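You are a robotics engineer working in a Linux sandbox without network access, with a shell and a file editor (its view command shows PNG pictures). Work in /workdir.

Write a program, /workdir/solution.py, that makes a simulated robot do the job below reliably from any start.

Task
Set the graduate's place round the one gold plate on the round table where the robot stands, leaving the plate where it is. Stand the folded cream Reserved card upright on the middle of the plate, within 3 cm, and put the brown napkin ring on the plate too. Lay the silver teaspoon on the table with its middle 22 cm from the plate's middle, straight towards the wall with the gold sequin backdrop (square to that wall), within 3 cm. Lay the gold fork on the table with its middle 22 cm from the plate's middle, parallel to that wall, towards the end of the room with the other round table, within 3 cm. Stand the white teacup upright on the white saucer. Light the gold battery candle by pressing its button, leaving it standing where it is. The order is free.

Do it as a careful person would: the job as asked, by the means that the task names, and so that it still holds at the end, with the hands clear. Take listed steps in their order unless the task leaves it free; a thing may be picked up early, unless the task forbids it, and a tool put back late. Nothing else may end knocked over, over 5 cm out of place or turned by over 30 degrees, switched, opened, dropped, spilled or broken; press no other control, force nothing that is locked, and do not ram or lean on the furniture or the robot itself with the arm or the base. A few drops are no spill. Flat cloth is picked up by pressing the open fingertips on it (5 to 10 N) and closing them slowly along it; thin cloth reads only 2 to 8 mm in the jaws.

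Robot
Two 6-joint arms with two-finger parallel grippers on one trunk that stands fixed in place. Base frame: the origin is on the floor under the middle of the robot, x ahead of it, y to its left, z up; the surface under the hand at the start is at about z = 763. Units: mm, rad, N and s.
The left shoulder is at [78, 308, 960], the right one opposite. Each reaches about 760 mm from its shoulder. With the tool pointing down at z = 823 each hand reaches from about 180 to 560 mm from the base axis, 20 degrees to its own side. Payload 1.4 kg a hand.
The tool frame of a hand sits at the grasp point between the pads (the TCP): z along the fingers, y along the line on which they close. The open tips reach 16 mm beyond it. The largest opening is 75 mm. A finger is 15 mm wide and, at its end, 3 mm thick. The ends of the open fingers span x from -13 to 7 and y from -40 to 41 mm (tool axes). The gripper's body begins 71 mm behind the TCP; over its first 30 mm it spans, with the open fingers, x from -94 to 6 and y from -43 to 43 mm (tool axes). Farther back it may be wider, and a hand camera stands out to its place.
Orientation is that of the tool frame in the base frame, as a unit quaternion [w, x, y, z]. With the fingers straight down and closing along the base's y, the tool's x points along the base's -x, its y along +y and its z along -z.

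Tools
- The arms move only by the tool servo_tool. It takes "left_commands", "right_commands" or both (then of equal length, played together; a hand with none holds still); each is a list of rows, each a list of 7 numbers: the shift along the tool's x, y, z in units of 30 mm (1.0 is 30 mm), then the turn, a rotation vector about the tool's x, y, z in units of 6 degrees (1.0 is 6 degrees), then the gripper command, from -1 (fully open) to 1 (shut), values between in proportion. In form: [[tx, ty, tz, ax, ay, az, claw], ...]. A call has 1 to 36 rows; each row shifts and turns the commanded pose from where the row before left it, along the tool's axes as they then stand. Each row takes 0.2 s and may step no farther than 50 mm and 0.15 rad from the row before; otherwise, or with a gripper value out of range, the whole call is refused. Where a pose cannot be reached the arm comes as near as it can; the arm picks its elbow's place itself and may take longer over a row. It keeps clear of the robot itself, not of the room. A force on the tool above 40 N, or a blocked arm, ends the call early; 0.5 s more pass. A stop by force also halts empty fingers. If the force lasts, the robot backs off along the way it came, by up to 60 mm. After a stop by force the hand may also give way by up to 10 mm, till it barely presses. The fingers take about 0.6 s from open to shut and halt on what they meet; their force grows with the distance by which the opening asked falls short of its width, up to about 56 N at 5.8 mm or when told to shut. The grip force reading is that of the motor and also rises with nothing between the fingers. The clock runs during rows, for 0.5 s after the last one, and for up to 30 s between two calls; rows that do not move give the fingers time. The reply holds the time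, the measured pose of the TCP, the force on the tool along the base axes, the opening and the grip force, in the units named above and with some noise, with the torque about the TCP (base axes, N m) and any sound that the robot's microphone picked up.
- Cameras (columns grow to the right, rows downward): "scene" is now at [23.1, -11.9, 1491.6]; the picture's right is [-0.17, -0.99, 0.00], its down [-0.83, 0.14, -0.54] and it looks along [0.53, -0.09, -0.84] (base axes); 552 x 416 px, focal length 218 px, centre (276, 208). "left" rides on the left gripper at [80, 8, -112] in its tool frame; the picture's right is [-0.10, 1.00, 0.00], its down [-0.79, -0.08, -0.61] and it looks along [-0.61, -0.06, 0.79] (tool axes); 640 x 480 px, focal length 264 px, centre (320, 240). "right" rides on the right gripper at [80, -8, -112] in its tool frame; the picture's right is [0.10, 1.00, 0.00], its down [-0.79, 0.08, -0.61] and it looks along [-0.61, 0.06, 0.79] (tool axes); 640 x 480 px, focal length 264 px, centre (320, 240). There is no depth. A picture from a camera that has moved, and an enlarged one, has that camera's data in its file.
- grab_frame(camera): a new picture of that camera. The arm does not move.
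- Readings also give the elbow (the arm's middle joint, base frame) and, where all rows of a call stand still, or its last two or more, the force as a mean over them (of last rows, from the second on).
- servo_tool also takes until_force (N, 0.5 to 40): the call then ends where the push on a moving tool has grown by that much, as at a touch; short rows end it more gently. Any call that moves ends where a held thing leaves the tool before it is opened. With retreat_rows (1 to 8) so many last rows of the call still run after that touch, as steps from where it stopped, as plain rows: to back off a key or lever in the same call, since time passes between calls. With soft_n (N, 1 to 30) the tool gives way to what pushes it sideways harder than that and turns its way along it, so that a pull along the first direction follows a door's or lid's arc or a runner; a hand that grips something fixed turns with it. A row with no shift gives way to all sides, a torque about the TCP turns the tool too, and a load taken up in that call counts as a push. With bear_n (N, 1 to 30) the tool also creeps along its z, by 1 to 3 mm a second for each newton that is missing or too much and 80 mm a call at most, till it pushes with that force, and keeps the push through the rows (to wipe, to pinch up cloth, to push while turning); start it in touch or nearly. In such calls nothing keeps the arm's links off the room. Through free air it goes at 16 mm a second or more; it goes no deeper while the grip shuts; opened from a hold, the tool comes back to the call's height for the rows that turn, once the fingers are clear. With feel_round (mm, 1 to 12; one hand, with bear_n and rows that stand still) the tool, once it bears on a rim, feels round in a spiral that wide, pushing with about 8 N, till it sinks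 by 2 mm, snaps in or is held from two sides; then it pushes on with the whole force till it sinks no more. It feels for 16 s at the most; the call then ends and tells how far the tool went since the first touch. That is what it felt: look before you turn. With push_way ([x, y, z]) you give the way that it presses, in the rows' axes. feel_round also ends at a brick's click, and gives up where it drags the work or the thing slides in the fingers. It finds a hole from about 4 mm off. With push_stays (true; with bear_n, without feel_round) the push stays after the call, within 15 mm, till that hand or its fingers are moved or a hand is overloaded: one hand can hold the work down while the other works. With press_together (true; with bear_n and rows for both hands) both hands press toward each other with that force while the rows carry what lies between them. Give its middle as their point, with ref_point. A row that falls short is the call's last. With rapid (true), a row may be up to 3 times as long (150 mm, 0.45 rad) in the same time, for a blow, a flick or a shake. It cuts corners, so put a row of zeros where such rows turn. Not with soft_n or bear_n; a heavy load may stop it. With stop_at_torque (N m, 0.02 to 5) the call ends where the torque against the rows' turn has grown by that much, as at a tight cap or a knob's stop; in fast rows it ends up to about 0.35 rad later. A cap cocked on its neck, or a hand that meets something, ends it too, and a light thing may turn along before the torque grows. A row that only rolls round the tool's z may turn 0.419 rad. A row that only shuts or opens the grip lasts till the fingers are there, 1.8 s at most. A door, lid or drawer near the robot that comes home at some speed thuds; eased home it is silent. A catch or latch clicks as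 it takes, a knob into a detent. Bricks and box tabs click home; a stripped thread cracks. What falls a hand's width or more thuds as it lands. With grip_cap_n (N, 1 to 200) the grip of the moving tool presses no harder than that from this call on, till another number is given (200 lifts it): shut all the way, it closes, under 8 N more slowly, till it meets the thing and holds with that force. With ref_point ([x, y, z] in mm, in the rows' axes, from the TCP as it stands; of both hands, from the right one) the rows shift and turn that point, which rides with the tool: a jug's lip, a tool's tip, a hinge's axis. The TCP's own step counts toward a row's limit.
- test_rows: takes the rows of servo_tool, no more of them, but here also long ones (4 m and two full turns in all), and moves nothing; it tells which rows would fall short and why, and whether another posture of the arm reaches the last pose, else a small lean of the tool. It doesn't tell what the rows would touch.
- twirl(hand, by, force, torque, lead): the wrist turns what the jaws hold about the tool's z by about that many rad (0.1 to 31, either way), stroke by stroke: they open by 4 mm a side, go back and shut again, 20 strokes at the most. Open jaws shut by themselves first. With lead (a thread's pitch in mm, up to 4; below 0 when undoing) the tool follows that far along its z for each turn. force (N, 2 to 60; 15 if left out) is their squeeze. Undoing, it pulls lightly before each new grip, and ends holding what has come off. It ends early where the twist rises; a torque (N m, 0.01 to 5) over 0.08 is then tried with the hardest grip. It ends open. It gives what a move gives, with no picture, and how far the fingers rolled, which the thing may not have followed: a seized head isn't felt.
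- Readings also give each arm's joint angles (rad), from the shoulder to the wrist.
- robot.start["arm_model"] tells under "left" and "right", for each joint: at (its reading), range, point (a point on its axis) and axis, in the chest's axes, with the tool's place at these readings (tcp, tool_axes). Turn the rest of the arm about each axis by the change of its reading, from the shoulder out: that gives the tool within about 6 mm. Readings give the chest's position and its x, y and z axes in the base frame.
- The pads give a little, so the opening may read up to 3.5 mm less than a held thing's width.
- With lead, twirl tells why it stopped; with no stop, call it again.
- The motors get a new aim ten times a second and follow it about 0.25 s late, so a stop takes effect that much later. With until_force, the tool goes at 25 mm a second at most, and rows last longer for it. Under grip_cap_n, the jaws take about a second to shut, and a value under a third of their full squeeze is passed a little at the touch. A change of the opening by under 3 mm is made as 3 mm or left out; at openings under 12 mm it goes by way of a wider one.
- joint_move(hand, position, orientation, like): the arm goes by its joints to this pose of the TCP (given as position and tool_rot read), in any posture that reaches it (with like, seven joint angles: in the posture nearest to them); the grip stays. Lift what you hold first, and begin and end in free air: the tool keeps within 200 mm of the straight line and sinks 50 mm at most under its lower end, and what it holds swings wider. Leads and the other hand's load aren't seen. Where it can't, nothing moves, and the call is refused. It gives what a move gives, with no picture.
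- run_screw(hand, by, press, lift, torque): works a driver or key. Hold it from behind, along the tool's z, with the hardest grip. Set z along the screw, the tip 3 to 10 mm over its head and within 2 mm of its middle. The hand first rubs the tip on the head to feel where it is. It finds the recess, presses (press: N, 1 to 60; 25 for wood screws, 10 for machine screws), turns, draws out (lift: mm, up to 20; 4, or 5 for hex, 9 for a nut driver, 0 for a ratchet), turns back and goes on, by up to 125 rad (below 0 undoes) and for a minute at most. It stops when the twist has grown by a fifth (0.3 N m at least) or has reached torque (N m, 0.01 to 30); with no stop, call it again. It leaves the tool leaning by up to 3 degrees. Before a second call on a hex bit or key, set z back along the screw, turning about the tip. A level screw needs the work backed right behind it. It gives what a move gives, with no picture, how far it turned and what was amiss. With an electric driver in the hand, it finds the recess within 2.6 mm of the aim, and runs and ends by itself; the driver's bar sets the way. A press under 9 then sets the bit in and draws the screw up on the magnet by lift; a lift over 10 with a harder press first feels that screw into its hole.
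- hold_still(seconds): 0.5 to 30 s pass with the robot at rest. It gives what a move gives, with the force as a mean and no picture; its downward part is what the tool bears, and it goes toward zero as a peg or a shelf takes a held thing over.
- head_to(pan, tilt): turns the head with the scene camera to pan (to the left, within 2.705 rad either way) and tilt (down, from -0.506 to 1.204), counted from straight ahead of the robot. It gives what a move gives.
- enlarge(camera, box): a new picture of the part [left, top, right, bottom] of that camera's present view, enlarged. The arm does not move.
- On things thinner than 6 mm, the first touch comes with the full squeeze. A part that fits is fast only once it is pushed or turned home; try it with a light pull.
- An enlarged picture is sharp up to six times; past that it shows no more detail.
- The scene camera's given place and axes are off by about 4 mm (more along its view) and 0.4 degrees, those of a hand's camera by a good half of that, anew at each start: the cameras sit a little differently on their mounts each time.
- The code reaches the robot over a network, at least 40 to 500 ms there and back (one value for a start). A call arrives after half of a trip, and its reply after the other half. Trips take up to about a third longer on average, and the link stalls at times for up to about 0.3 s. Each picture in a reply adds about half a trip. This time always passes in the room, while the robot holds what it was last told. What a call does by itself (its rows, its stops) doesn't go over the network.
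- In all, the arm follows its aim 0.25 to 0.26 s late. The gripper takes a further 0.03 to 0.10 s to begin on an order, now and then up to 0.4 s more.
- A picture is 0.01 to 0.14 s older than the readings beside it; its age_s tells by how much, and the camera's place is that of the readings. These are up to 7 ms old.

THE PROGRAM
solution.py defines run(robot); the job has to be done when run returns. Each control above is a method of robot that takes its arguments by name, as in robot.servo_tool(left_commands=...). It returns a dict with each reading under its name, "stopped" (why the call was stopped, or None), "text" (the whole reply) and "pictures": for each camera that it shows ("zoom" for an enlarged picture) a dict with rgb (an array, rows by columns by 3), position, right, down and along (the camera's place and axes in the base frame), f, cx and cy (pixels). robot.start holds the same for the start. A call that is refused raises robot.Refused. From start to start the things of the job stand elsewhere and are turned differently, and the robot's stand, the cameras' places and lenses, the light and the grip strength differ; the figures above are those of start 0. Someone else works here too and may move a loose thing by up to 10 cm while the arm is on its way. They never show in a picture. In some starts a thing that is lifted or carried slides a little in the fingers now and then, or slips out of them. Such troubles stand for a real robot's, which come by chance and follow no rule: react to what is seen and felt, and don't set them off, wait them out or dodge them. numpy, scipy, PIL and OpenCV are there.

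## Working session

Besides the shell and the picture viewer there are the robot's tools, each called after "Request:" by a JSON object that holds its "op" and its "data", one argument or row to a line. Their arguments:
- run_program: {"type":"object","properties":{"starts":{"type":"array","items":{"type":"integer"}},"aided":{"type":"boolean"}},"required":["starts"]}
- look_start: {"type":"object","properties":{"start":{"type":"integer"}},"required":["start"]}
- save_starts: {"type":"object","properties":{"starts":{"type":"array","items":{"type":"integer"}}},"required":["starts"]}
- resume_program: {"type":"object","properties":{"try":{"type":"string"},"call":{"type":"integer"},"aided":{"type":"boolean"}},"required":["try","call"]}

Start 0 reads:
time_s: 0.0
left_position: [292.1, 418.3, 978.5]
left_tool_rot: [0.0, -0.002, 1.0, 0.005]
left_force: [-0.2, 0.4, -0.5]
left_torque: [0.02, 0.01, 0.0]
left_grip_width: 75.2
left_grasp_force: 0.2
left_joint angles: [-0.4, 0.103, 0.0, 1.723, 1.311, 1.58, -0.396]
left_elbow: [103.0, 318.0, 1223.0]
right_position: [314.6, -238.2, 981.4]
right_tool_rot: [0.002, 0.0, 1.0, 0.004]
right_force: [0.5, 1.0, 1.5]
right_torque: [0.01, 0.01, -0.01]
right_grip_width: 75.2
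right_grasp_force: 0.1
right_joint angles: [0.201, 0.117, 0.0, 1.695, 1.323, 1.564, 0.201]
right_elbow: [109.9, -290.2, 1222.0]
chest position: [0.1, -0.1, 960.1]
chest axes: [[1.0, 0.0002, 0.0], [-0.0002, 1.0, 0.0], [0.0, 0.0, 1.0]]
head pan, tilt: [-0.171, 1.002]
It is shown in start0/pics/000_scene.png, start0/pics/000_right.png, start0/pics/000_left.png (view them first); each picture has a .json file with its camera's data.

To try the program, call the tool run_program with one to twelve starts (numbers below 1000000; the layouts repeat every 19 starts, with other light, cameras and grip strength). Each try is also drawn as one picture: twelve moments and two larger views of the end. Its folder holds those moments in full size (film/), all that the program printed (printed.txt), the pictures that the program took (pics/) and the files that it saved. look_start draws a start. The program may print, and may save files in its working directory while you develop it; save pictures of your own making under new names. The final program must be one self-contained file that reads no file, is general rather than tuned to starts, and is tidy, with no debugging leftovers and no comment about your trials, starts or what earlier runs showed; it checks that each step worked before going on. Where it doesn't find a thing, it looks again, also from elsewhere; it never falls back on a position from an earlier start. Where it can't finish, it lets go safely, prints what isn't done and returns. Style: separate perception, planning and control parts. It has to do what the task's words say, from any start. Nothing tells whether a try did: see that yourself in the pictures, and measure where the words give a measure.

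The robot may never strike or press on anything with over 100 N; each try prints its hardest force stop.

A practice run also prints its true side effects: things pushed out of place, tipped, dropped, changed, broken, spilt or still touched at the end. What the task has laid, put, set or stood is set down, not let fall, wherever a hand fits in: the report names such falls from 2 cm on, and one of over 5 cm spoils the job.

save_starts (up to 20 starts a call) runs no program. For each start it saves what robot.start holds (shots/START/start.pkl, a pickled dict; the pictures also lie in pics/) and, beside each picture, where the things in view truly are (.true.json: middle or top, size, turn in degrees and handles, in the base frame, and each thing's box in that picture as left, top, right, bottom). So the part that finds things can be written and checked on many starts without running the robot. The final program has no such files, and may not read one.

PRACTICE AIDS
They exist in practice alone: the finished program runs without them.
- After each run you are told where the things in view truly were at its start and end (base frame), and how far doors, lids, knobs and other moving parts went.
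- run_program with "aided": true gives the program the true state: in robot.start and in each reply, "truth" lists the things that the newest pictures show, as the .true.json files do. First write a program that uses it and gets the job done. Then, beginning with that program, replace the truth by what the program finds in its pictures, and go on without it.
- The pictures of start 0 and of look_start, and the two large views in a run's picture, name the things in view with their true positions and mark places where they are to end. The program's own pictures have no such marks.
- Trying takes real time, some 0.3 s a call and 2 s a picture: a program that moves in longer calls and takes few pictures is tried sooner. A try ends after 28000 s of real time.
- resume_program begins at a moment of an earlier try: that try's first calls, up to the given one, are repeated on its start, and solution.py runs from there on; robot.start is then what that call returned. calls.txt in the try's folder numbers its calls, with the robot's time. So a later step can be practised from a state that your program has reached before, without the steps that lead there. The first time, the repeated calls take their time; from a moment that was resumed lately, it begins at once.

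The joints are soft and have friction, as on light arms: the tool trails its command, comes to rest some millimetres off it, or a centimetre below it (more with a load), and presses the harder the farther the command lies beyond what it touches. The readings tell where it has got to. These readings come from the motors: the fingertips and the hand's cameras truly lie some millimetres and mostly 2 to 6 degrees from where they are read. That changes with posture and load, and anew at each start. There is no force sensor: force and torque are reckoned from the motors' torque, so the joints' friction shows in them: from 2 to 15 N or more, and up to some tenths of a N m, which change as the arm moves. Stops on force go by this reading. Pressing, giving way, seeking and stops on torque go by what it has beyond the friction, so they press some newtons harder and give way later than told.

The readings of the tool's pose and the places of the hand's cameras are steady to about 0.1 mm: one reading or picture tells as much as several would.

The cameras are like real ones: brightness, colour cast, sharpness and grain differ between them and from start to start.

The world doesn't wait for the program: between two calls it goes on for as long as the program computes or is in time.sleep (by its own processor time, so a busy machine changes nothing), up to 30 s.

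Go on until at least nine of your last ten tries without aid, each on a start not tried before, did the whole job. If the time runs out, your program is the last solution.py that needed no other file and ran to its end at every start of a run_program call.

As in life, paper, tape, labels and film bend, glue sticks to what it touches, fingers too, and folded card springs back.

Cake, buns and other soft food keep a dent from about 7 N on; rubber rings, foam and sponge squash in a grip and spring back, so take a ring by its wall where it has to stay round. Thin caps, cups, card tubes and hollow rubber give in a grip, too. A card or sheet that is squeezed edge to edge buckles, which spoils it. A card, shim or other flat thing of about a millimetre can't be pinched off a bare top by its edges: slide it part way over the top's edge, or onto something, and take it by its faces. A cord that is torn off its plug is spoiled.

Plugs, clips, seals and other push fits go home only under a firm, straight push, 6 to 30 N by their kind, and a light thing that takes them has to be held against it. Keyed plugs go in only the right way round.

```bash
cd /workdir; ls -laR . | head -50; cat start0/pics/*.json; nproc; free -g; python3 -c "import cv2, scipy, numpy, sys; print(cv2.__version__, scipy.__version__, numpy.__version__, sys.version)"; pip list 2>/dev/null
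```

```text
.:
total 16
drwxr-xr-x  4 agent agent 4096 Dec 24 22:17 .
drwxr-xr-x 22 root  root  4096 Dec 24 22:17 ..
drwxr-xr-x  2 agent agent 4096 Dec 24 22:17 pics
drwxr-xr-x  3 agent agent 4096 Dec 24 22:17 start0

./pics:
total 8
drwxr-xr-x 2 agent agent 4096 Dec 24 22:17 .
drwxr-xr-x 4 agent agent 4096 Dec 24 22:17 ..

./start0:
total 12
drwxr-xr-x 3 agent agent 4096 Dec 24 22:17 .
drwxr-xr-x 4 agent agent 4096 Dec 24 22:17 ..
drwxr-xr-x 2 agent agent 4096 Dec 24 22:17 pics

./start0/pics:
total 1292
drwxr-xr-x 2 agent agent   4096 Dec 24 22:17 .
drwxr-xr-x 3 agent agent   4096 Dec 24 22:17 ..
-rw-r--r-- 1 agent agent    195 Jan  1  1970 000_left.json
-rw-r--r-- 1 agent agent 406383 Jan  1  1970 000_left.png
-rw-r--r-- 1 agent agent    195 Jan  1  1970 000_right.json
-rw-r--r-- 1 agent agent 453128 Jan  1  1970 000_right.png
-rw-r--r-- 1 agent agent    194 Jan  1  1970 000_scene.json
-rw-r--r-- 1 agent agent 434185 Jan  1  1970 000_scene.png
{"position": [212.8, 425.0, 1090.5], "right": [0.0933, 0.9956, 0.0101], "down": [0.7874, -0.08, 0.6112], "along": [0.6093, -0.0492, -0.7914], "f": 263.5, "cx": 320.0, "cy": 240.0, "age_s": 0.045}{"position": [235.9, -246.8, 1092.3], "right": [-0.0967, 0.9953, 0.0086], "down": [0.7839, 0.0709, 0.6168], "along": [0.6133, 0.0664, -0.787], "f": 263.5, "cx": 320.0, "cy": 240.0, "age_s": 0.04}{"position": [23.1, -11.9, 1491.6], "right": [-0.17, -0.9854, 0.0], "down": [-0.8303, 0.1432, -0.5387], "along": [0.5308, -0.0916, -0.8425], "f": 217.8, "cx": 276.0, "cy": 208.0, "age_s": 0.022}2
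               total        used        free      shared  buff/cache   available
Mem:               3           0           3           0           0           3
Swap:              0           0           0
4.12.0 1.16.1 2.3.5 3.13.15 (main, Aug  5 2026, 12:25:43) [GCC 15.3.0]
```

View /workdir/start0/pics/000_scene.png

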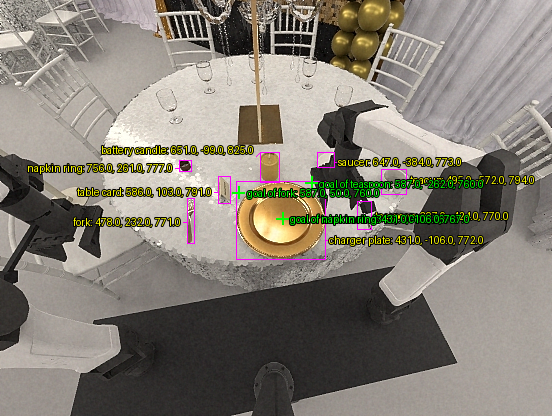

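View /workdir/start0/pics/000_right.png

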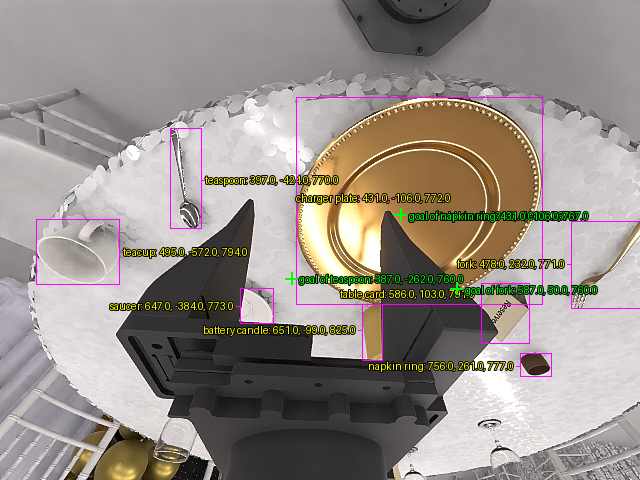

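View /workdir/start0/pics/000_left.png

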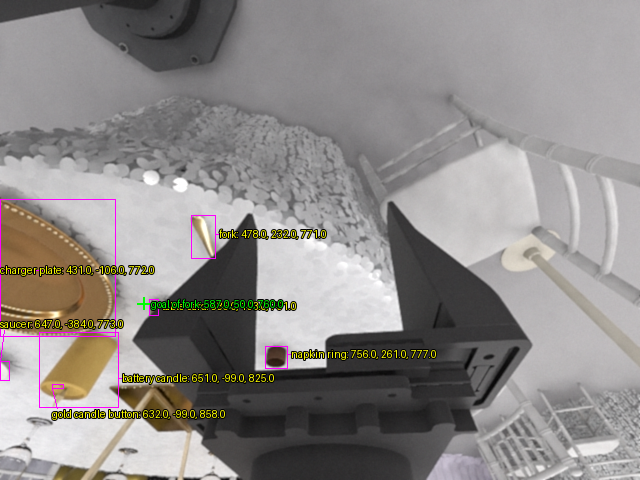

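Request:
{"op": "save_starts", "data": {
  "starts": [0,1,2,3,4,5,6,7,8,9,10,11,12,13,14,15,16,17,18]
}}

```text
shots/0: start.pkl, pics/000_scene.true.json, pics/000_right.true.json, pics/000_left.true.json
shots/1: start.pkl, pics/000_scene.true.json, pics/000_right.true.json, pics/000_left.true.json
shots/2: start.pkl, pics/000_scene.true.json, pics/000_right.true.json, pics/000_left.true.json
shots/3: start.pkl, pics/000_scene.true.json, pics/000_right.true.json, pics/000_left.true.json
shots/4: start.pkl, pics/000_scene.true.json, pics/000_right.true.json, pics/000_left.true.json
shots/5: start.pkl, pics/000_scene.true.json, pics/000_right.true.json, pics/000_left.true.json
shots/6: start.pkl, pics/000_scene.true.json, pics/000_right.true.json, pics/000_left.true.json
shots/7: start.pkl, pics/000_scene.true.json, pics/000_right.true.json, pics/000_left.true.json
shots/8: start.pkl, pics/000_scene.true.json, pics/000_right.true.json, pics/000_left.true.json
shots/9: start.pkl, pics/000_scene.true.json, pics/000_right.true.json, pics/000_left.true.json
shots/10: start.pkl, pics/000_scene.true.json, pics/000_right.true.json, pics/000_left.true.json
shots/11: start.pkl, pics/000_scene.true.json, pics/000_right.true.json, pics/000_left.true.json
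shots/12: start.pkl, pics/000_scene.true.json, pics/000_right.true.json, pics/000_left.true.json
shots/13: start.pkl, pics/000_scene.true.json, pics/000_right.true.json, pics/000_left.true.json
shots/14: start.pkl, pics/000_scene.true.json, pics/000_right.true.json, pics/000_left.true.json
shots/15: start.pkl, pics/000_scene.true.json, pics/000_right.true.json, pics/000_left.true.json
shots/16: start.pkl, pics/000_scene.true.json, pics/000_right.true.json, pics/000_left.true.json
shots/17: start.pkl, pics/000_scene.true.json, pics/000_right.true.json, pics/000_left.true.json
shots/18: start.pkl, pics/000_scene.true.json, pics/000_right.true.json, pics/000_left.true.json
```

```bash
cd /workdir; ls -R shots/0; cat shots/0/pics/000_scene.true.json; echo; python3 -c "
import pickle
d=pickle.load(open('shots/0/start.pkl','rb'))
for k,v in d.items():
    if k=='pictures':
        for c,p in v.items():
            print(c,{a:(b if a!='rgb' else b.shape) for a,b in p.items()})
    else: print(k,repr(v))
"
```

```text
shots/0:
pics
start.pkl

shots/0/pics:
000_left.json
000_left.png
000_left.true.json
000_right.json
000_right.png
000_right.true.json
000_scene.json
000_scene.png
000_scene.true.json
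{"time_s": 0.0, "things": [{"name": "table card", "centre": [586.0, 103.0, 791.0], "size": [90.0, 45.0, 56.0], "yaw": 0.0, "tilt": 0, "foot_top_z": [763.0, 819.0], "box": [218, 176, 230, 203]}, {"name": "charger", "top": [431.0, -106.0, 767.0], "size": [166.0, 166.0], "yaw": -135.0}, {"name": "teaspoon", "centre": [397.0, -424.0, 770.0], "size": [140.0, 29.0, 14.0], "yaw": 0.0, "tilt": 0, "foot_top_z": [763.0, 777.0], "handles": [[378.0, -424.0, 770.0]], "box": [357, 201, 371, 229]}, {"name": "front round table", "top": [1025.0, -106.0, 763.0], "size": [1040.0, 1040.0], "yaw": -135.0}, {"name": "fork", "centre": [478.0, 232.0, 771.0], "size": [186.0, 25.0, 16.0], "yaw": 0.0, "tilt": 0, "foot_top_z": [763.0, 779.0], "box": [187, 198, 194, 243]}, {"name": "napkin ring", "centre": [756.0, 261.0, 777.0], "size": [46.0, 46.0, 28.0], "yaw": -43.0, "tilt": 0, "foot_top_z": [763.0, 791.0], "box": [179, 160, 191, 171]}, {"name": "teacup", "centre": [495.0, -572.0, 794.0], "size": [112.0, 86.0, 62.0], "yaw": 146.0, "tilt": 0, "foot_top_z": [763.0, 825.0], "handles": [[452.0, -542.0, 803.0]], "box": [381, 169, 406, 194]}, {"name": "gold candle button", "centre": [632.0, -99.0, 858.0], "moves": "slides", "axis": [0.0, 0.0, -1.0], "now": -0.0, "shut_open": [0.0, 2.0]}, {"name": "charger plate", "centre": [431.0, -106.0, 772.0], "size": [332.0, 332.0, 18.0], "yaw": -135.0, "tilt": 0, "foot_top_z": [763.0, 781.0], "box": [236, 181, 325, 259]}, {"name": "battery candle", "centre": [651.0, -99.0, 825.0], "size": [75.0, 75.0, 124.0], "yaw": -90.0, "tilt": 0, "foot_top_z": [763.0, 887.0], "box": [260, 152, 279, 182]}, {"name": "saucer", "centre": [647.0, -384.0, 773.0], "size": [150.0, 148.0, 20.0], "yaw": 137.0, "tilt": 0, "foot_top_z": [763.0, 783.0], "box": [317, 152, 334, 167]}]}
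stopped None
text 'time_s: 0.0\nleft_position: [292.1, 418.3, 978.5]\nleft_tool_rot: [0.0, -0.002, 1.0, 0.005]\nleft_force: [-0.2, 0.4, -0.5]\nleft_torque: [0.02, 0.01, 0.0]\nleft_grip_width: 75.2\nleft_grasp_force: 0.2\nleft_joint angles: [-0.4, 0.103, 0.0, 1.723, 1.311, 1.58, -0.396]\nleft_elbow: [103.0, 318.0, 1223.0]\nright_position: [314.6, -238.2, 981.4]\nright_tool_rot: [0.002, 0.0, 1.0, 0.004]\nright_force: [0.5, 1.0, 1.5]\nright_torque: [0.01, 0.01, -0.01]\nright_grip_width: 75.2\nright_grasp_force: 0.1\nright_joint angles: [0.201, 0.117, 0.0, 1.695, 1.323, 1.564, 0.201]\nright_elbow: [109.9, -290.2, 1222.0]\nchest position: [0.1, -0.1, 960.1]\nchest axes: [[1.0, 0.0002, 0.0], [-0.0002, 1.0, 0.0], [0.0, 0.0, 1.0]]\nhead pan, tilt: [-0.171, 1.002]'
time_s 0.0
left_position [292.1, 418.3, 978.5]
left_tool_rot [0.0, -0.002, 1.0, 0.005]
left_force [-0.2, 0.4, -0.5]
left_torque [0.02, 0.01, 0.0]
left_grip_width 75.2
left_grasp_force 0.2
left_joint angles [-0.4, 0.103, 0.0, 1.723, 1.311, 1.58, -0.396]
left_elbow [103.0, 318.0, 1223.0]
right_position [314.6, -238.2, 981.4]
right_tool_rot [0.002, 0.0, 1.0, 0.004]
right_force [0.5, 1.0, 1.5]
right_torque [0.01, 0.01, -0.01]
right_grip_width 75.2
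right_grasp_force 0.1
right_joint angles [0.201, 0.117, 0.0, 1.695, 1.323, 1.564, 0.201]
right_elbow [109.9, -290.2, 1222.0]
chest position [0.1, -0.1, 960.1]
chest axes [[1.0, 0.0002, 0.0], [-0.0002, 1.0, 0.0], [0.0, 0.0, 1.0]]
head pan, tilt [-0.171, 1.002]
scene {'position': array([  23.1,  -11.9, 1491.6]), 'right': array([-0.17  , -0.9854,  0.    ]), 'down': array([-0.8303,  0.1432, -0.5387]), 'along': array([ 0.5308, -0.0916, -0.8425]), 'f': 217.8, 'cx': 276.0, 'cy': 208.0, 'age_s': 0.022, 'rgb': (416, 552, 3)}
right {'position': array([ 235.9, -246.8, 1092.3]), 'right': array([-0.0967,  0.9953,  0.0086]), 'down': array([0.7839, 0.0709, 0.6168]), 'along': array([ 0.6133,  0.0664, -0.787 ]), 'f': 263.5, 'cx': 320.0, 'cy': 240.0, 'age_s': 0.04, 'rgb': (480, 640, 3)}
left {'position': array([ 212.8,  425. , 1090.5]), 'right': array([0.0933, 0.9956, 0.0101]), 'down': array([ 0.7874, -0.08  ,  0.6112]), 'along': array([ 0.6093, -0.0492, -0.7914]), 'f': 263.5, 'cx': 320.0, 'cy': 240.0, 'age_s': 0.045, 'rgb': (480, 640, 3)}
arm_model {'left': {'at': [-0.40055, 0.10332, 0.0, 1.72264, 1.31144, 1.57952, -0.39619], 'range': [[-2.58309, 3.01942], [-1.53589, 2.05949], [0.0, 0.0], [0.03491, 3.05433], [-1.53589, 1.53589], [0.03491, 3.10669], [-2.05949, 2.05949]], 'point': [[60.0, 300.0, -40.9], [78.4, 307.8, 0.0], [78.4, 307.8, 0.0], [103.5, 318.4, 262.6], [335.7, 416.7, 258.8], [372.4, 432.3, 185.0], [336.0, 417.2, 149.5]], 'axis': [[0.0, 0.0, -1.0], [-0.3899, 0.9209, 0.0], [0.0, 0.0, 0.0], [-0.3899, 0.9209, 0.0], [-0.3899, 0.9209, 0.0], [0.9209, 0.3899, 0.0042], [-0.0004, -0.0097, 1.0]], 'slides': [False, False, False, False, False, False, False], 'tcp': [292.1, 418.3, 18.5], 'tool_axes': [[-1.0, -0.0043, -0.0005], [-0.0043, 0.9999, 0.0097], [0.0004, 0.0097, -1.0]]}, 'right': {'at':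 [0.19984, 0.11781, 0.0, 1.69384, 1.32279, 1.56364, 0.20019], 'range': [[-2.58309, 3.01942], [-1.53589, 2.05949], [0.0, 0.0], [0.03491, 3.05433], [-1.53589, 1.53589], [0.03491, 3.10669], [-2.05949, 2.05949]], 'point': [[60.0, -300.0, -40.9], [79.6, -296.0, 0.0], [79.6, -296.0, 0.0], [110.0, -289.8, 262.2], [357.2, -239.8, 262.0], [396.5, -231.8, 188.3], [357.9, -239.4, 152.7]], 'axis': [[0.0, 0.0, 1.0], [-0.1985, 0.9801, 0.0], [0.0, 0.0, 0.0], [-0.1985, 0.9801, 0.0], [-0.1985, 0.9801, 0.0], [-0.9801, -0.1985, -0.0071], [0.0056, 0.0085, -0.9999]], 'slides': [False, False, False, False, False, False, False], 'tcp': [314.7, -238.3, 21.4], 'tool_axes': [[-1.0, 0.0004, -0.0056], [0.0003, 1.0, 0.0085], [0.0056, 0.0085, -0.9999]]}}
```

```bash
cd /workdir; mkdir -p dev; cat > dev/truth.py <<'E'
import json,pickle,glob,numpy as np
def truth(s):
    T={}
    for c in ['scene','left','right']:
        for t in json.load(open(f'/workdir/shots/{s}/pics/000_{c}.true.json'))['things']:
            T.setdefault(t['name'],t)
    return T
def start(s): return pickle.load(open(f'/workdir/shots/{s}/start.pkl','rb'))
if __name__=='__main__':
  for s in range(19):
    T=truth(s); d=start(s)
    print('==',s,d['head pan, tilt'],d['left_position'],d['right_position'],d['chest position'], [round(p['f']) for p in d['pictures'].values()])
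    for n in sorted(T):
        t=T[n]; print('   ',n,t.get('centre',t.get('top')),t.get('size'),t.get('yaw'),t.get('tilt'),t.get('handles',''))
E
python3 dev/truth.py
```

```text
== 0 [-0.171, 1.002] [292.1, 418.3, 978.5] [314.6, -238.2, 981.4] [0.1, -0.1, 960.1] [218, 264, 264]
    battery candle [651.0, -99.0, 825.0] [75.0, 75.0, 124.0] -90.0 0 
    charger [431.0, -106.0, 767.0] [166.0, 166.0] -135.0 None 
    charger plate [431.0, -106.0, 772.0] [332.0, 332.0, 18.0] -135.0 0 
    fork [478.0, 232.0, 771.0] [186.0, 25.0, 16.0] 0.0 0 
    front round table [1025.0, -106.0, 763.0] [1040.0, 1040.0] -135.0 None 
    gold candle button [632.0, -99.0, 858.0] None None None 
    napkin ring [756.0, 261.0, 777.0] [46.0, 46.0, 28.0] -43.0 0 
    saucer [647.0, -384.0, 773.0] [150.0, 148.0, 20.0] 137.0 0 
    table card [586.0, 103.0, 791.0] [90.0, 45.0, 56.0] 0.0 0 
    teacup [495.0, -572.0, 794.0] [112.0, 86.0, 62.0] 146.0 0 [[452.0, -542.0, 803.0]]
    teaspoon [397.0, -424.0, 770.0] [140.0, 29.0, 14.0] 0.0 0 [[378.0, -424.0, 770.0]]
== 1 [-0.162, 1.157] [303.4, 386.1, 980.6] [340.8, -342.8, 981.4] [0.0, -0.1, 959.9] [213, 264, 264]
    battery candle [580.0, -170.0, 825.0] [75.0, 75.0, 124.0] -90.0 0 
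    charger [361.0, -177.0, 767.0] [166.0, 166.0] -135.0 None 
    charger plate [361.0, -177.0, 772.0] [332.0, 332.0, 18.0] -135.0 0 
    fork [496.0, 252.0, 771.0] [186.0, 25.0, 16.0] 0.0 0 
    front round table [955.0, -177.0, 763.0] [1040.0, 1040.0] -135.0 None 
    napkin ring [633.0, 156.0, 777.0] [46.0, 46.0, 28.0] -17.0 0 
    saucer [590.0, -468.0, 773.0] [150.0, 148.0, 20.0] -35.0 0 
    table card [488.0, 45.0, 791.0] [90.0, 45.0, 56.0] 0.0 0 
    teacup [497.0, -646.0, 794.0] [112.0, 86.0, 62.0] -62.0 0 [[522.0, -693.0, 803.0]]
    teaspoon [346.0, -417.0, 770.0] [140.0, 29.0, 14.0] 0.0 0 [[327.0, -417.0, 770.0]]
== 2 [-0.232, 1.159] [299.1, 405.1, 977.8] [313.3, -237.8, 1029.9] [-0.1, -0.1, 960.0] [214, 264, 264]
    battery candle [615.0, -134.0, 825.0] [75.0, 75.0, 124.0] -90.0 0 
    charger [396.0, -141.0, 767.0] [166.0, 166.0] -135.0 None 
    charger plate [396.0, -141.0, 772.0] [332.0, 332.0, 18.0] -135.0 0 
    fork [496.0, 278.0, 771.0] [186.0, 25.0, 16.0] 0.0 0 
    front round table [990.0, -141.0, 763.0] [1040.0, 1040.0] -135.0 None 
    gold candle button [596.0, -134.0, 858.0] None None None 
    napkin ring [612.0, 185.0, 777.0] [46.0, 46.0, 28.0] 73.0 0 
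    saucer [614.0, -409.0, 773.0] [150.0, 148.0, 20.0] -25.0 0 
    table card [523.0, 56.0, 791.0] [90.0, 45.0, 56.0] 0.0 0 
    teacup [456.0, -602.0, 794.0] [112.0, 86.0, 62.0] -116.0 0 [[432.0, -649.0, 803.0]]
    teaspoon [382.0, -382.0, 770.0] [140.0, 29.0, 14.0] 0.0 0 [[362.0, -382.0, 770.0]]
== 3 [-0.246, 0.949] [304.3, 385.4, 980.6] [282.1, -275.1, 981.0] [-0.0, -0.2, 960.1] [277, 264, 264]
    battery candle [580.0, -170.0, 825.0] [75.0, 75.0, 124.0] -90.0 0 
    charger [361.0, -177.0, 767.0] [166.0, 166.0] -135.0 None 
    charger plate [361.0, -177.0, 772.0] [332.0, 332.0, 18.0] -135.0 0 
    fork [532.0, 222.0, 771.0] [186.0, 25.0, 16.0] 0.0 0 
    front round table [955.0, -177.0, 763.0] [1040.0, 1040.0] -135.0 None 
    gold candle button [561.0, -170.0, 858.0] None None None 
    napkin ring [643.0, 156.0, 777.0] [46.0, 46.0, 28.0] 4.0 0 
    saucer [568.0, -419.0, 773.0] [150.0, 148.0, 20.0] 152.0 0 
    table card [460.0, 53.0, 791.0] [90.0, 45.0, 56.0] 0.0 0 
    teacup [465.0, -593.0, 794.0] [112.0, 86.0, 62.0] 71.0 0 [[482.0, -543.0, 803.0]]
    teaspoon [306.0, -460.0, 770.0] [140.0, 29.0, 14.0] 0.0 0 [[287.0, -460.0, 770.0]]
== 4 [-0.113, 1.093] [289.7, 418.5, 978.4] [337.6, -203.3, 981.3] [-0.0, 0.0, 959.9] [206, 264, 264]
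    battery candle [651.0, -99.0, 825.0] [75.0, 75.0, 124.0] -90.0 0 
    charger [431.0, -106.0, 767.0] [166.0, 166.0] -135.0 None 
    charger plate [431.0, -106.0, 772.0] [332.0, 332.0, 18.0] -135.0 0 
    fork [496.0, 276.0, 771.0] [186.0, 25.0, 16.0] 0.0 0 
    front round table [1025.0, -106.0, 763.0] [1040.0, 1040.0] -135.0 None 
    gold candle button [632.0, -99.0, 858.0] None None None 
    napkin ring [663.0, 202.0, 777.0] [46.0, 46.0, 28.0] -163.0 0 
    saucer [666.0, -397.0, 773.0] [150.0, 148.0, 20.0] 146.0 0 
    table card [568.0, 87.0, 791.0] [90.0, 45.0, 56.0] 0.0 0 
    teacup [494.0, -546.0, 794.0] [112.0, 86.0, 62.0] 172.0 0 [[443.0, -538.0, 803.0]]
    teaspoon [417.0, -346.0, 770.0] [140.0, 29.0, 14.0] 0.0 0 [[398.0, -347.0, 770.0]]
== 5 [-0.354, 1.148] [308.8, 375.4, 979.1] [269.1, -287.9, 980.6] [-0.2, 0.2, 960.0] [207, 264, 264]
    battery candle [615.0, -205.0, 825.0] [75.0, 75.0, 124.0] -90.0 0 
    charger [396.0, -212.0, 767.0] [166.0, 166.0] -135.0 None 
    charger plate [396.0, -212.0, 772.0] [332.0, 332.0, 18.0] -135.0 0 
    fork [441.0, 214.0, 771.0] [186.0, 25.0, 16.0] 0.0 0 
    front round table [990.0, -212.0, 763.0] [1040.0, 1040.0] -135.0 None 
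    gold candle button [596.0, -205.0, 858.0] None None None 
    napkin ring [665.0, 158.0, 777.0] [46.0, 46.0, 28.0] -50.0 0 
    saucer [664.0, -530.0, 769.0] [70.0, 70.0] 150.0 None 
    table card [516.0, 55.0, 791.0] [90.0, 45.0, 56.0] 0.0 0 
    teacup [473.0, -659.0, 794.0] [112.0, 86.0, 62.0] -125.0 0 [[443.0, -702.0, 803.0]]
    teaspoon [355.0, -525.0, 770.0] [140.0, 29.0, 14.0] 0.0 0 [[336.0, -525.0, 770.0]]
== 6 [-0.251, 0.946] [294.7, 404.7, 980.1] [294.6, -260.5, 1005.1] [0.0, -0.0, 960.0] [267, 264, 264]
    battery candle [615.0, -134.0, 825.0] [75.0, 75.0, 124.0] -90.0 0 
    charger [396.0, -141.0, 767.0] [166.0, 166.0] -135.0 None 
    charger plate [396.0, -141.0, 772.0] [332.0, 332.0, 18.0] -135.0 0 
    fork [469.0, 257.0, 771.0] [186.0, 25.0, 16.0] 0.0 0 
    front round table [990.0, -141.0, 763.0] [1040.0, 1040.0] -135.0 None 
    gold candle button [596.0, -134.0, 858.0] None None None 
    napkin ring [616.0, 221.0, 777.0] [46.0, 46.0, 28.0] 1.0 0 
    saucer [643.0, -406.0, 773.0] [150.0, 148.0, 20.0] -40.0 0 
    table card [577.0, 76.0, 791.0] [90.0, 45.0, 56.0] 0.0 0 
    teacup [495.0, -616.0, 794.0] [112.0, 86.0, 62.0] -8.0 0 [[547.0, -624.0, 803.0]]
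    teaspoon [382.0, -382.0, 770.0] [140.0, 29.0, 14.0] 0.0 0 [[362.0, -382.0, 770.0]]
== 7 [-0.206, 1.084] [296.1, 402.3, 978.2] [309.3, -244.8, 981.3] [-0.1, 0.2, 960.0] [228, 264, 264]
    battery candle [615.0, -134.0, 825.0] [75.0, 75.0, 124.0] -90.0 0 
    charger [396.0, -141.0, 767.0] [166.0, 166.0] -135.0 None 
    charger plate [396.0, -141.0, 772.0] [332.0, 332.0, 18.0] -135.0 0 
    fork [467.0, 324.0, 771.0] [186.0, 25.0, 16.0] 0.0 0 
    front round table [990.0, -141.0, 763.0] [1040.0, 1040.0] -135.0 None 
    gold candle button [596.0, -134.0, 858.0] None None None 
    napkin ring [624.0, 188.0, 777.0] [46.0, 46.0, 28.0] 115.0 0 
    table card [474.0, 78.0, 791.0] [90.0, 45.0, 56.0] 0.0 0 
    teacup [491.0, -566.0, 794.0] [112.0, 86.0, 62.0] 155.0 0 [[444.0, -544.0, 803.0]]
    teaspoon [348.0, -440.0, 770.0] [140.0, 29.0, 14.0] 0.0 0 [[329.0, -440.0, 770.0]]
== 8 [-0.403, 0.958] [304.9, 381.5, 978.6] [332.7, -312.2, 981.2] [-0.1, 0.2, 960.0] [211, 264, 264]
    battery candle [580.0, -170.0, 825.0] [75.0, 75.0, 124.0] -90.0 0 
    charger [361.0, -177.0, 767.0] [166.0, 166.0] -135.0 None 
    charger plate [361.0, -177.0, 772.0] [332.0, 332.0, 18.0] -135.0 0 
    fork [447.0, 228.0, 771.0] [186.0, 25.0, 16.0] 0.0 0 
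    front round table [955.0, -177.0, 763.0] [1040.0, 1040.0] -135.0 None 
    gold candle button [561.0, -170.0, 858.0] None None None 
    napkin ring [581.0, 186.0, 777.0] [46.0, 46.0, 28.0] 84.0 0 
    saucer [616.0, -511.0, 773.0] [150.0, 148.0, 20.0] -43.0 0 
    table card [438.0, 42.0, 791.0] [90.0, 45.0, 56.0] 0.0 0 
    teacup [419.0, -625.0, 794.0] [112.0, 86.0, 62.0] -178.0 0 [[367.0, -627.0, 803.0]]
    teaspoon [346.0, -417.0, 770.0] [140.0, 29.0, 14.0] 0.0 0 [[327.0, -417.0, 770.0]]
== 9 [-0.365, 0.983] [303.0, 387.4, 979.6] [283.6, -274.3, 981.0] [-0.1, -0.2, 960.2] [210, 264, 264]
    battery candle [580.0, -170.0, 825.0] [75.0, 75.0, 124.0] -90.0 0 
    charger [361.0, -177.0, 767.0] [166.0, 166.0] -135.0 None 
    charger plate [361.0, -177.0, 772.0] [332.0, 332.0, 18.0] -135.0 0 
    fork [416.0, 259.0, 771.0] [186.0, 25.0, 16.0] 0.0 0 
    front round table [955.0, -177.0, 763.0] [1040.0, 1040.0] -135.0 None 
    gold candle button [561.0, -170.0, 858.0] None None None 
    napkin ring [587.0, 199.0, 777.0] [46.0, 46.0, 28.0] -79.0 0 
    saucer [573.0, -444.0, 773.0] [150.0, 148.0, 20.0] -43.0 0 
    table card [484.0, 55.0, 791.0] [90.0, 45.0, 56.0] 0.0 0 
    teacup [427.0, -606.0, 794.0] [112.0, 86.0, 62.0] -37.0 0 [[469.0, -638.0, 803.0]]
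    teaspoon [346.0, -417.0, 770.0] [140.0, 29.0, 14.0] 0.0 0 [[327.0, -417.0, 770.0]]
== 10 [-0.072, 0.993] [288.2, 421.2, 978.3] [313.1, -239.5, 981.0] [0.2, 0.1, 960.1] [225, 264, 264]
    battery candle [651.0, -99.0, 825.0] [75.0, 75.0, 124.0] -90.0 0 
    charger [431.0, -106.0, 767.0] [166.0, 166.0] -135.0 None 
    charger plate [431.0, -106.0, 772.0] [332.0, 332.0, 18.0] -135.0 0 
    fork [554.0, 307.0, 771.0] [186.0, 25.0, 16.0] 0.0 0 
    front round table [1025.0, -106.0, 763.0] [1040.0, 1040.0] -135.0 None 
    gold candle button [632.0, -99.0, 858.0] None None None 
    napkin ring [728.0, 225.0, 777.0] [46.0, 46.0, 28.0] -73.0 0 
    table card [509.0, 113.0, 791.0] [90.0, 45.0, 56.0] 0.0 0 
    teacup [504.0, -541.0, 794.0] [112.0, 86.0, 62.0] -149.0 0 [[459.0, -568.0, 803.0]]
    teaspoon [417.0, -346.0, 770.0] [140.0, 29.0, 14.0] 0.0 0 [[398.0, -347.0, 770.0]]
== 11 [-0.124, 0.88] [288.3, 421.9, 1013.6] [292.7, -160.3, 980.7] [0.0, -0.0, 960.0] [222, 264, 264]
    battery candle [651.0, -99.0, 825.0] [75.0, 75.0, 124.0] -90.0 0 
    charger [431.0, -106.0, 767.0] [166.0, 166.0] -135.0 None 
    charger plate [431.0, -106.0, 772.0] [332.0, 332.0, 18.0] -135.0 0 
    fork [587.0, 313.0, 771.0] [186.0, 25.0, 16.0] 0.0 0 
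    front round table [1025.0, -106.0, 763.0] [1040.0, 1040.0] -135.0 None 
    gold candle button [632.0, -99.0, 858.0] None None None 
    napkin ring [684.0, 202.0, 777.0] [46.0, 46.0, 28.0] -28.0 0 
    table card [538.0, 120.0, 791.0] [90.0, 45.0, 56.0] 0.0 0 
    teacup [518.0, -554.0, 794.0] [112.0, 86.0, 62.0] 140.0 0 [[478.0, -520.0, 803.0]]
    teaspoon [417.0, -346.0, 770.0] [140.0, 29.0, 14.0] 0.0 0 [[398.0, -347.0, 770.0]]
== 12 [-0.284, 0.997] [306.2, 378.9, 979.6] [273.5, -285.2, 980.8] [-0.0, -0.1, 959.8] [286, 264, 264]
    battery candle [580.0, -170.0, 825.0] [75.0, 75.0, 124.0] -90.0 0 
    charger [361.0, -177.0, 767.0] [166.0, 166.0] -135.0 None 
    charger plate [361.0, -177.0, 772.0] [332.0, 332.0, 18.0] -135.0 0 
    fork [448.0, 244.0, 771.0] [186.0, 25.0, 16.0] 0.0 0 
    front round table [955.0, -177.0, 763.0] [1040.0, 1040.0] -135.0 None 
    napkin ring [555.0, 111.0, 777.0] [46.0, 46.0, 28.0] -87.0 0 
    table card [438.0, 42.0, 791.0] [90.0, 45.0, 56.0] 0.0 0 
    teacup [412.0, -624.0, 794.0] [112.0, 86.0, 62.0] -144.0 0 [[369.0, -654.0, 803.0]]
    teaspoon [346.0, -417.0, 770.0] [140.0, 29.0, 14.0] 0.0 0 [[327.0, -417.0, 770.0]]
== 13 [-0.237, 1.04] [308.1, 374.6, 980.0] [321.2, -317.7, 980.9] [0.0, -0.2, 960.0] [210, 264, 264]
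    battery candle [615.0, -205.0, 825.0] [75.0, 75.0, 124.0] -90.0 0 
    charger [396.0, -212.0, 767.0] [166.0, 166.0] -135.0 None 
    charger plate [396.0, -212.0, 772.0] [332.0, 332.0, 18.0] -135.0 0 
    fork [477.0, 235.0, 771.0] [186.0, 25.0, 16.0] 0.0 0 
    front round table [990.0, -212.0, 763.0] [1040.0, 1040.0] -135.0 None 
    gold candle button [596.0, -205.0, 858.0] None None None 
    napkin ring [672.0, 83.0, 777.0] [46.0, 46.0, 28.0] 148.0 0 
    table card [564.0, 0.0, 791.0] [90.0, 45.0, 56.0] 0.0 0 
    teacup [521.0, -679.0, 794.0] [112.0, 86.0, 62.0] -91.0 0 [[520.0, -731.0, 803.0]]
    teaspoon [382.0, -453.0, 770.0] [140.0, 29.0, 14.0] 0.0 0 [[362.0, -453.0, 770.0]]
== 14 [-0.185, 0.874] [304.3, 393.9, 979.5] [320.4, -230.5, 1004.9] [-0.0, 0.1, 960.0] [248, 264, 264]
    battery candle [651.0, -170.0, 825.0] [75.0, 75.0, 124.0] -90.0 0 
    charger [431.0, -177.0, 767.0] [166.0, 166.0] -135.0 None 
    charger plate [431.0, -177.0, 772.0] [332.0, 332.0, 18.0] -135.0 0 
    fork [461.0, 245.0, 771.0] [186.0, 25.0, 16.0] 0.0 0 
    front round table [1025.0, -177.0, 763.0] [1040.0, 1040.0] -135.0 None 
    gold candle button [632.0, -170.0, 858.0] None None None 
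    napkin ring [699.0, 110.0, 777.0] [46.0, 46.0, 28.0] -7.0 0 
    table card [539.0, 83.0, 791.0] [90.0, 45.0, 56.0] 0.0 0 
    teacup [476.0, -621.0, 794.0] [112.0, 86.0, 62.0] -88.0 0 [[479.0, -673.0, 803.0]]
    teaspoon [374.0, -456.0, 770.0] [140.0, 29.0, 14.0] 0.0 0 [[355.0, -456.0, 770.0]]
== 15 [-0.019, 1.073] [289.8, 417.7, 1001.9] [279.3, -182.2, 1006.4] [-0.0, -0.0, 959.8] [214, 264, 264]
    battery candle [651.0, -99.0, 825.0] [75.0, 75.0, 124.0] -90.0 0 
    charger [431.0, -106.0, 767.0] [166.0, 166.0] -135.0 None 
    charger plate [431.0, -106.0, 772.0] [332.0, 332.0, 18.0] -135.0 0 
    fork [507.0, 275.0, 771.0] [186.0, 25.0, 16.0] 0.0 0 
    front round table [1025.0, -106.0, 763.0] [1040.0, 1040.0] -135.0 None 
    gold candle button [632.0, -99.0, 858.0] None None None 
    napkin ring [718.0, 245.0, 777.0] [46.0, 46.0, 28.0] -54.0 0 
    table card [605.0, 108.0, 791.0] [90.0, 45.0, 56.0] 0.0 0 
    teacup [507.0, -565.0, 794.0] [112.0, 86.0, 62.0] -135.0 0 [[470.0, -602.0, 803.0]]
    teaspoon [392.0, -421.0, 770.0] [140.0, 29.0, 14.0] 0.0 0 [[373.0, -421.0, 770.0]]
== 16 [-0.236, 0.902] [297.2, 404.6, 980.1] [321.9, -281.6, 981.0] [0.2, 0.0, 960.0] [211, 264, 264]
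    battery candle [615.0, -134.0, 825.0] [75.0, 75.0, 124.0] -90.0 0 
    charger [396.0, -141.0, 767.0] [166.0, 166.0] -135.0 None 
    charger plate [396.0, -141.0, 772.0] [332.0, 332.0, 18.0] -135.0 0 
    fork [437.0, 233.0, 771.0] [186.0, 25.0, 16.0] 0.0 0 
    front round table [990.0, -141.0, 763.0] [1040.0, 1040.0] -135.0 None 
    gold candle button [596.0, -134.0, 858.0] None None None 
    napkin ring [660.0, 187.0, 777.0] [46.0, 46.0, 28.0] -151.0 0 
    saucer [562.0, -424.0, 773.0] [150.0, 148.0, 20.0] 127.0 0 
    table card [566.0, 91.0, 791.0] [90.0, 45.0, 56.0] 0.0 0 
    teacup [428.0, -549.0, 794.0] [112.0, 86.0, 62.0] -5.0 0 [[481.0, -554.0, 803.0]]
    teaspoon [382.0, -382.0, 770.0] [140.0, 29.0, 14.0] 0.0 0 [[362.0, -382.0, 770.0]]
== 17 [-0.319, 1.1] [297.2, 401.7, 978.1] [327.4, -221.1, 981.6] [0.2, -0.2, 959.8] [235, 264, 264]
    battery candle [615.0, -134.0, 825.0] [75.0, 75.0, 124.0] -90.0 0 
    charger [396.0, -141.0, 767.0] [166.0, 166.0] -135.0 None 
    charger plate [396.0, -141.0, 772.0] [332.0, 332.0, 18.0] -135.0 0 
    fork [433.0, 233.0, 771.0] [186.0, 25.0, 16.0] 0.0 0 
    front round table [990.0, -141.0, 763.0] [1040.0, 1040.0] -135.0 None 
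    gold candle button [596.0, -134.0, 858.0] None None None 
    napkin ring [689.0, 159.0, 777.0] [46.0, 46.0, 28.0] -122.0 0 
    saucer [591.0, -397.0, 773.0] [150.0, 148.0, 20.0] -38.0 0 
    table card [534.0, 46.0, 791.0] [90.0, 45.0, 56.0] 0.0 0 
    teacup [420.0, -551.0, 794.0] [112.0, 86.0, 62.0] -174.0 0 [[368.0, -556.0, 803.0]]
    teaspoon [382.0, -382.0, 770.0] [140.0, 29.0, 14.0] 0.0 0 [[362.0, -382.0, 770.0]]
== 18 [-0.269, 1.098] [300.8, 395.8, 979.7] [288.8, -268.5, 981.1] [0.2, 0.0, 960.0] [280, 264, 264]
    battery candle [615.0, -134.0, 825.0] [75.0, 75.0, 124.0] -90.0 0 
    charger [396.0, -141.0, 767.0] [166.0, 166.0] -135.0 None 
    charger plate [396.0, -141.0, 772.0] [332.0, 332.0, 18.0] -135.0 0 
    fork [437.0, 253.0, 771.0] [186.0, 25.0, 16.0] 0.0 0 
    front round table [990.0, -141.0, 763.0] [1040.0, 1040.0] -135.0 None 
    gold candle button [596.0, -134.0, 858.0] None None None 
    napkin ring [626.0, 146.0, 777.0] [46.0, 46.0, 28.0] -62.0 0 
    saucer [622.0, -481.0, 773.0] [150.0, 148.0, 20.0] 34.0 0 
    table card [554.0, 71.0, 791.0] [90.0, 45.0, 56.0] 0.0 0 
    teacup [472.0, -614.0, 794.0] [112.0, 86.0, 62.0] -126.0 0 [[440.0, -656.0, 803.0]]
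    teaspoon [369.0, -468.0, 770.0] [140.0, 29.0, 14.0] 0.0 0 [[350.0, -468.0, 770.0]]
```

```bash
cd /workdir; python3 -c "
from PIL import Image
for k,rng in enumerate([range(0,9),range(9,19)]):
    ims=[Image.open(f'shots/{s}/pics/000_scene.png') for s in rng]
    W=Image.new('RGB',(552*3,416*((len(ims)+2)//3)))
    for i,m in enumerate(ims): W.paste(m,((i%3)*552,(i//3)*416))
    W.save(f'dev/sheet{k}.png')
"
```

```text
(no output)
```

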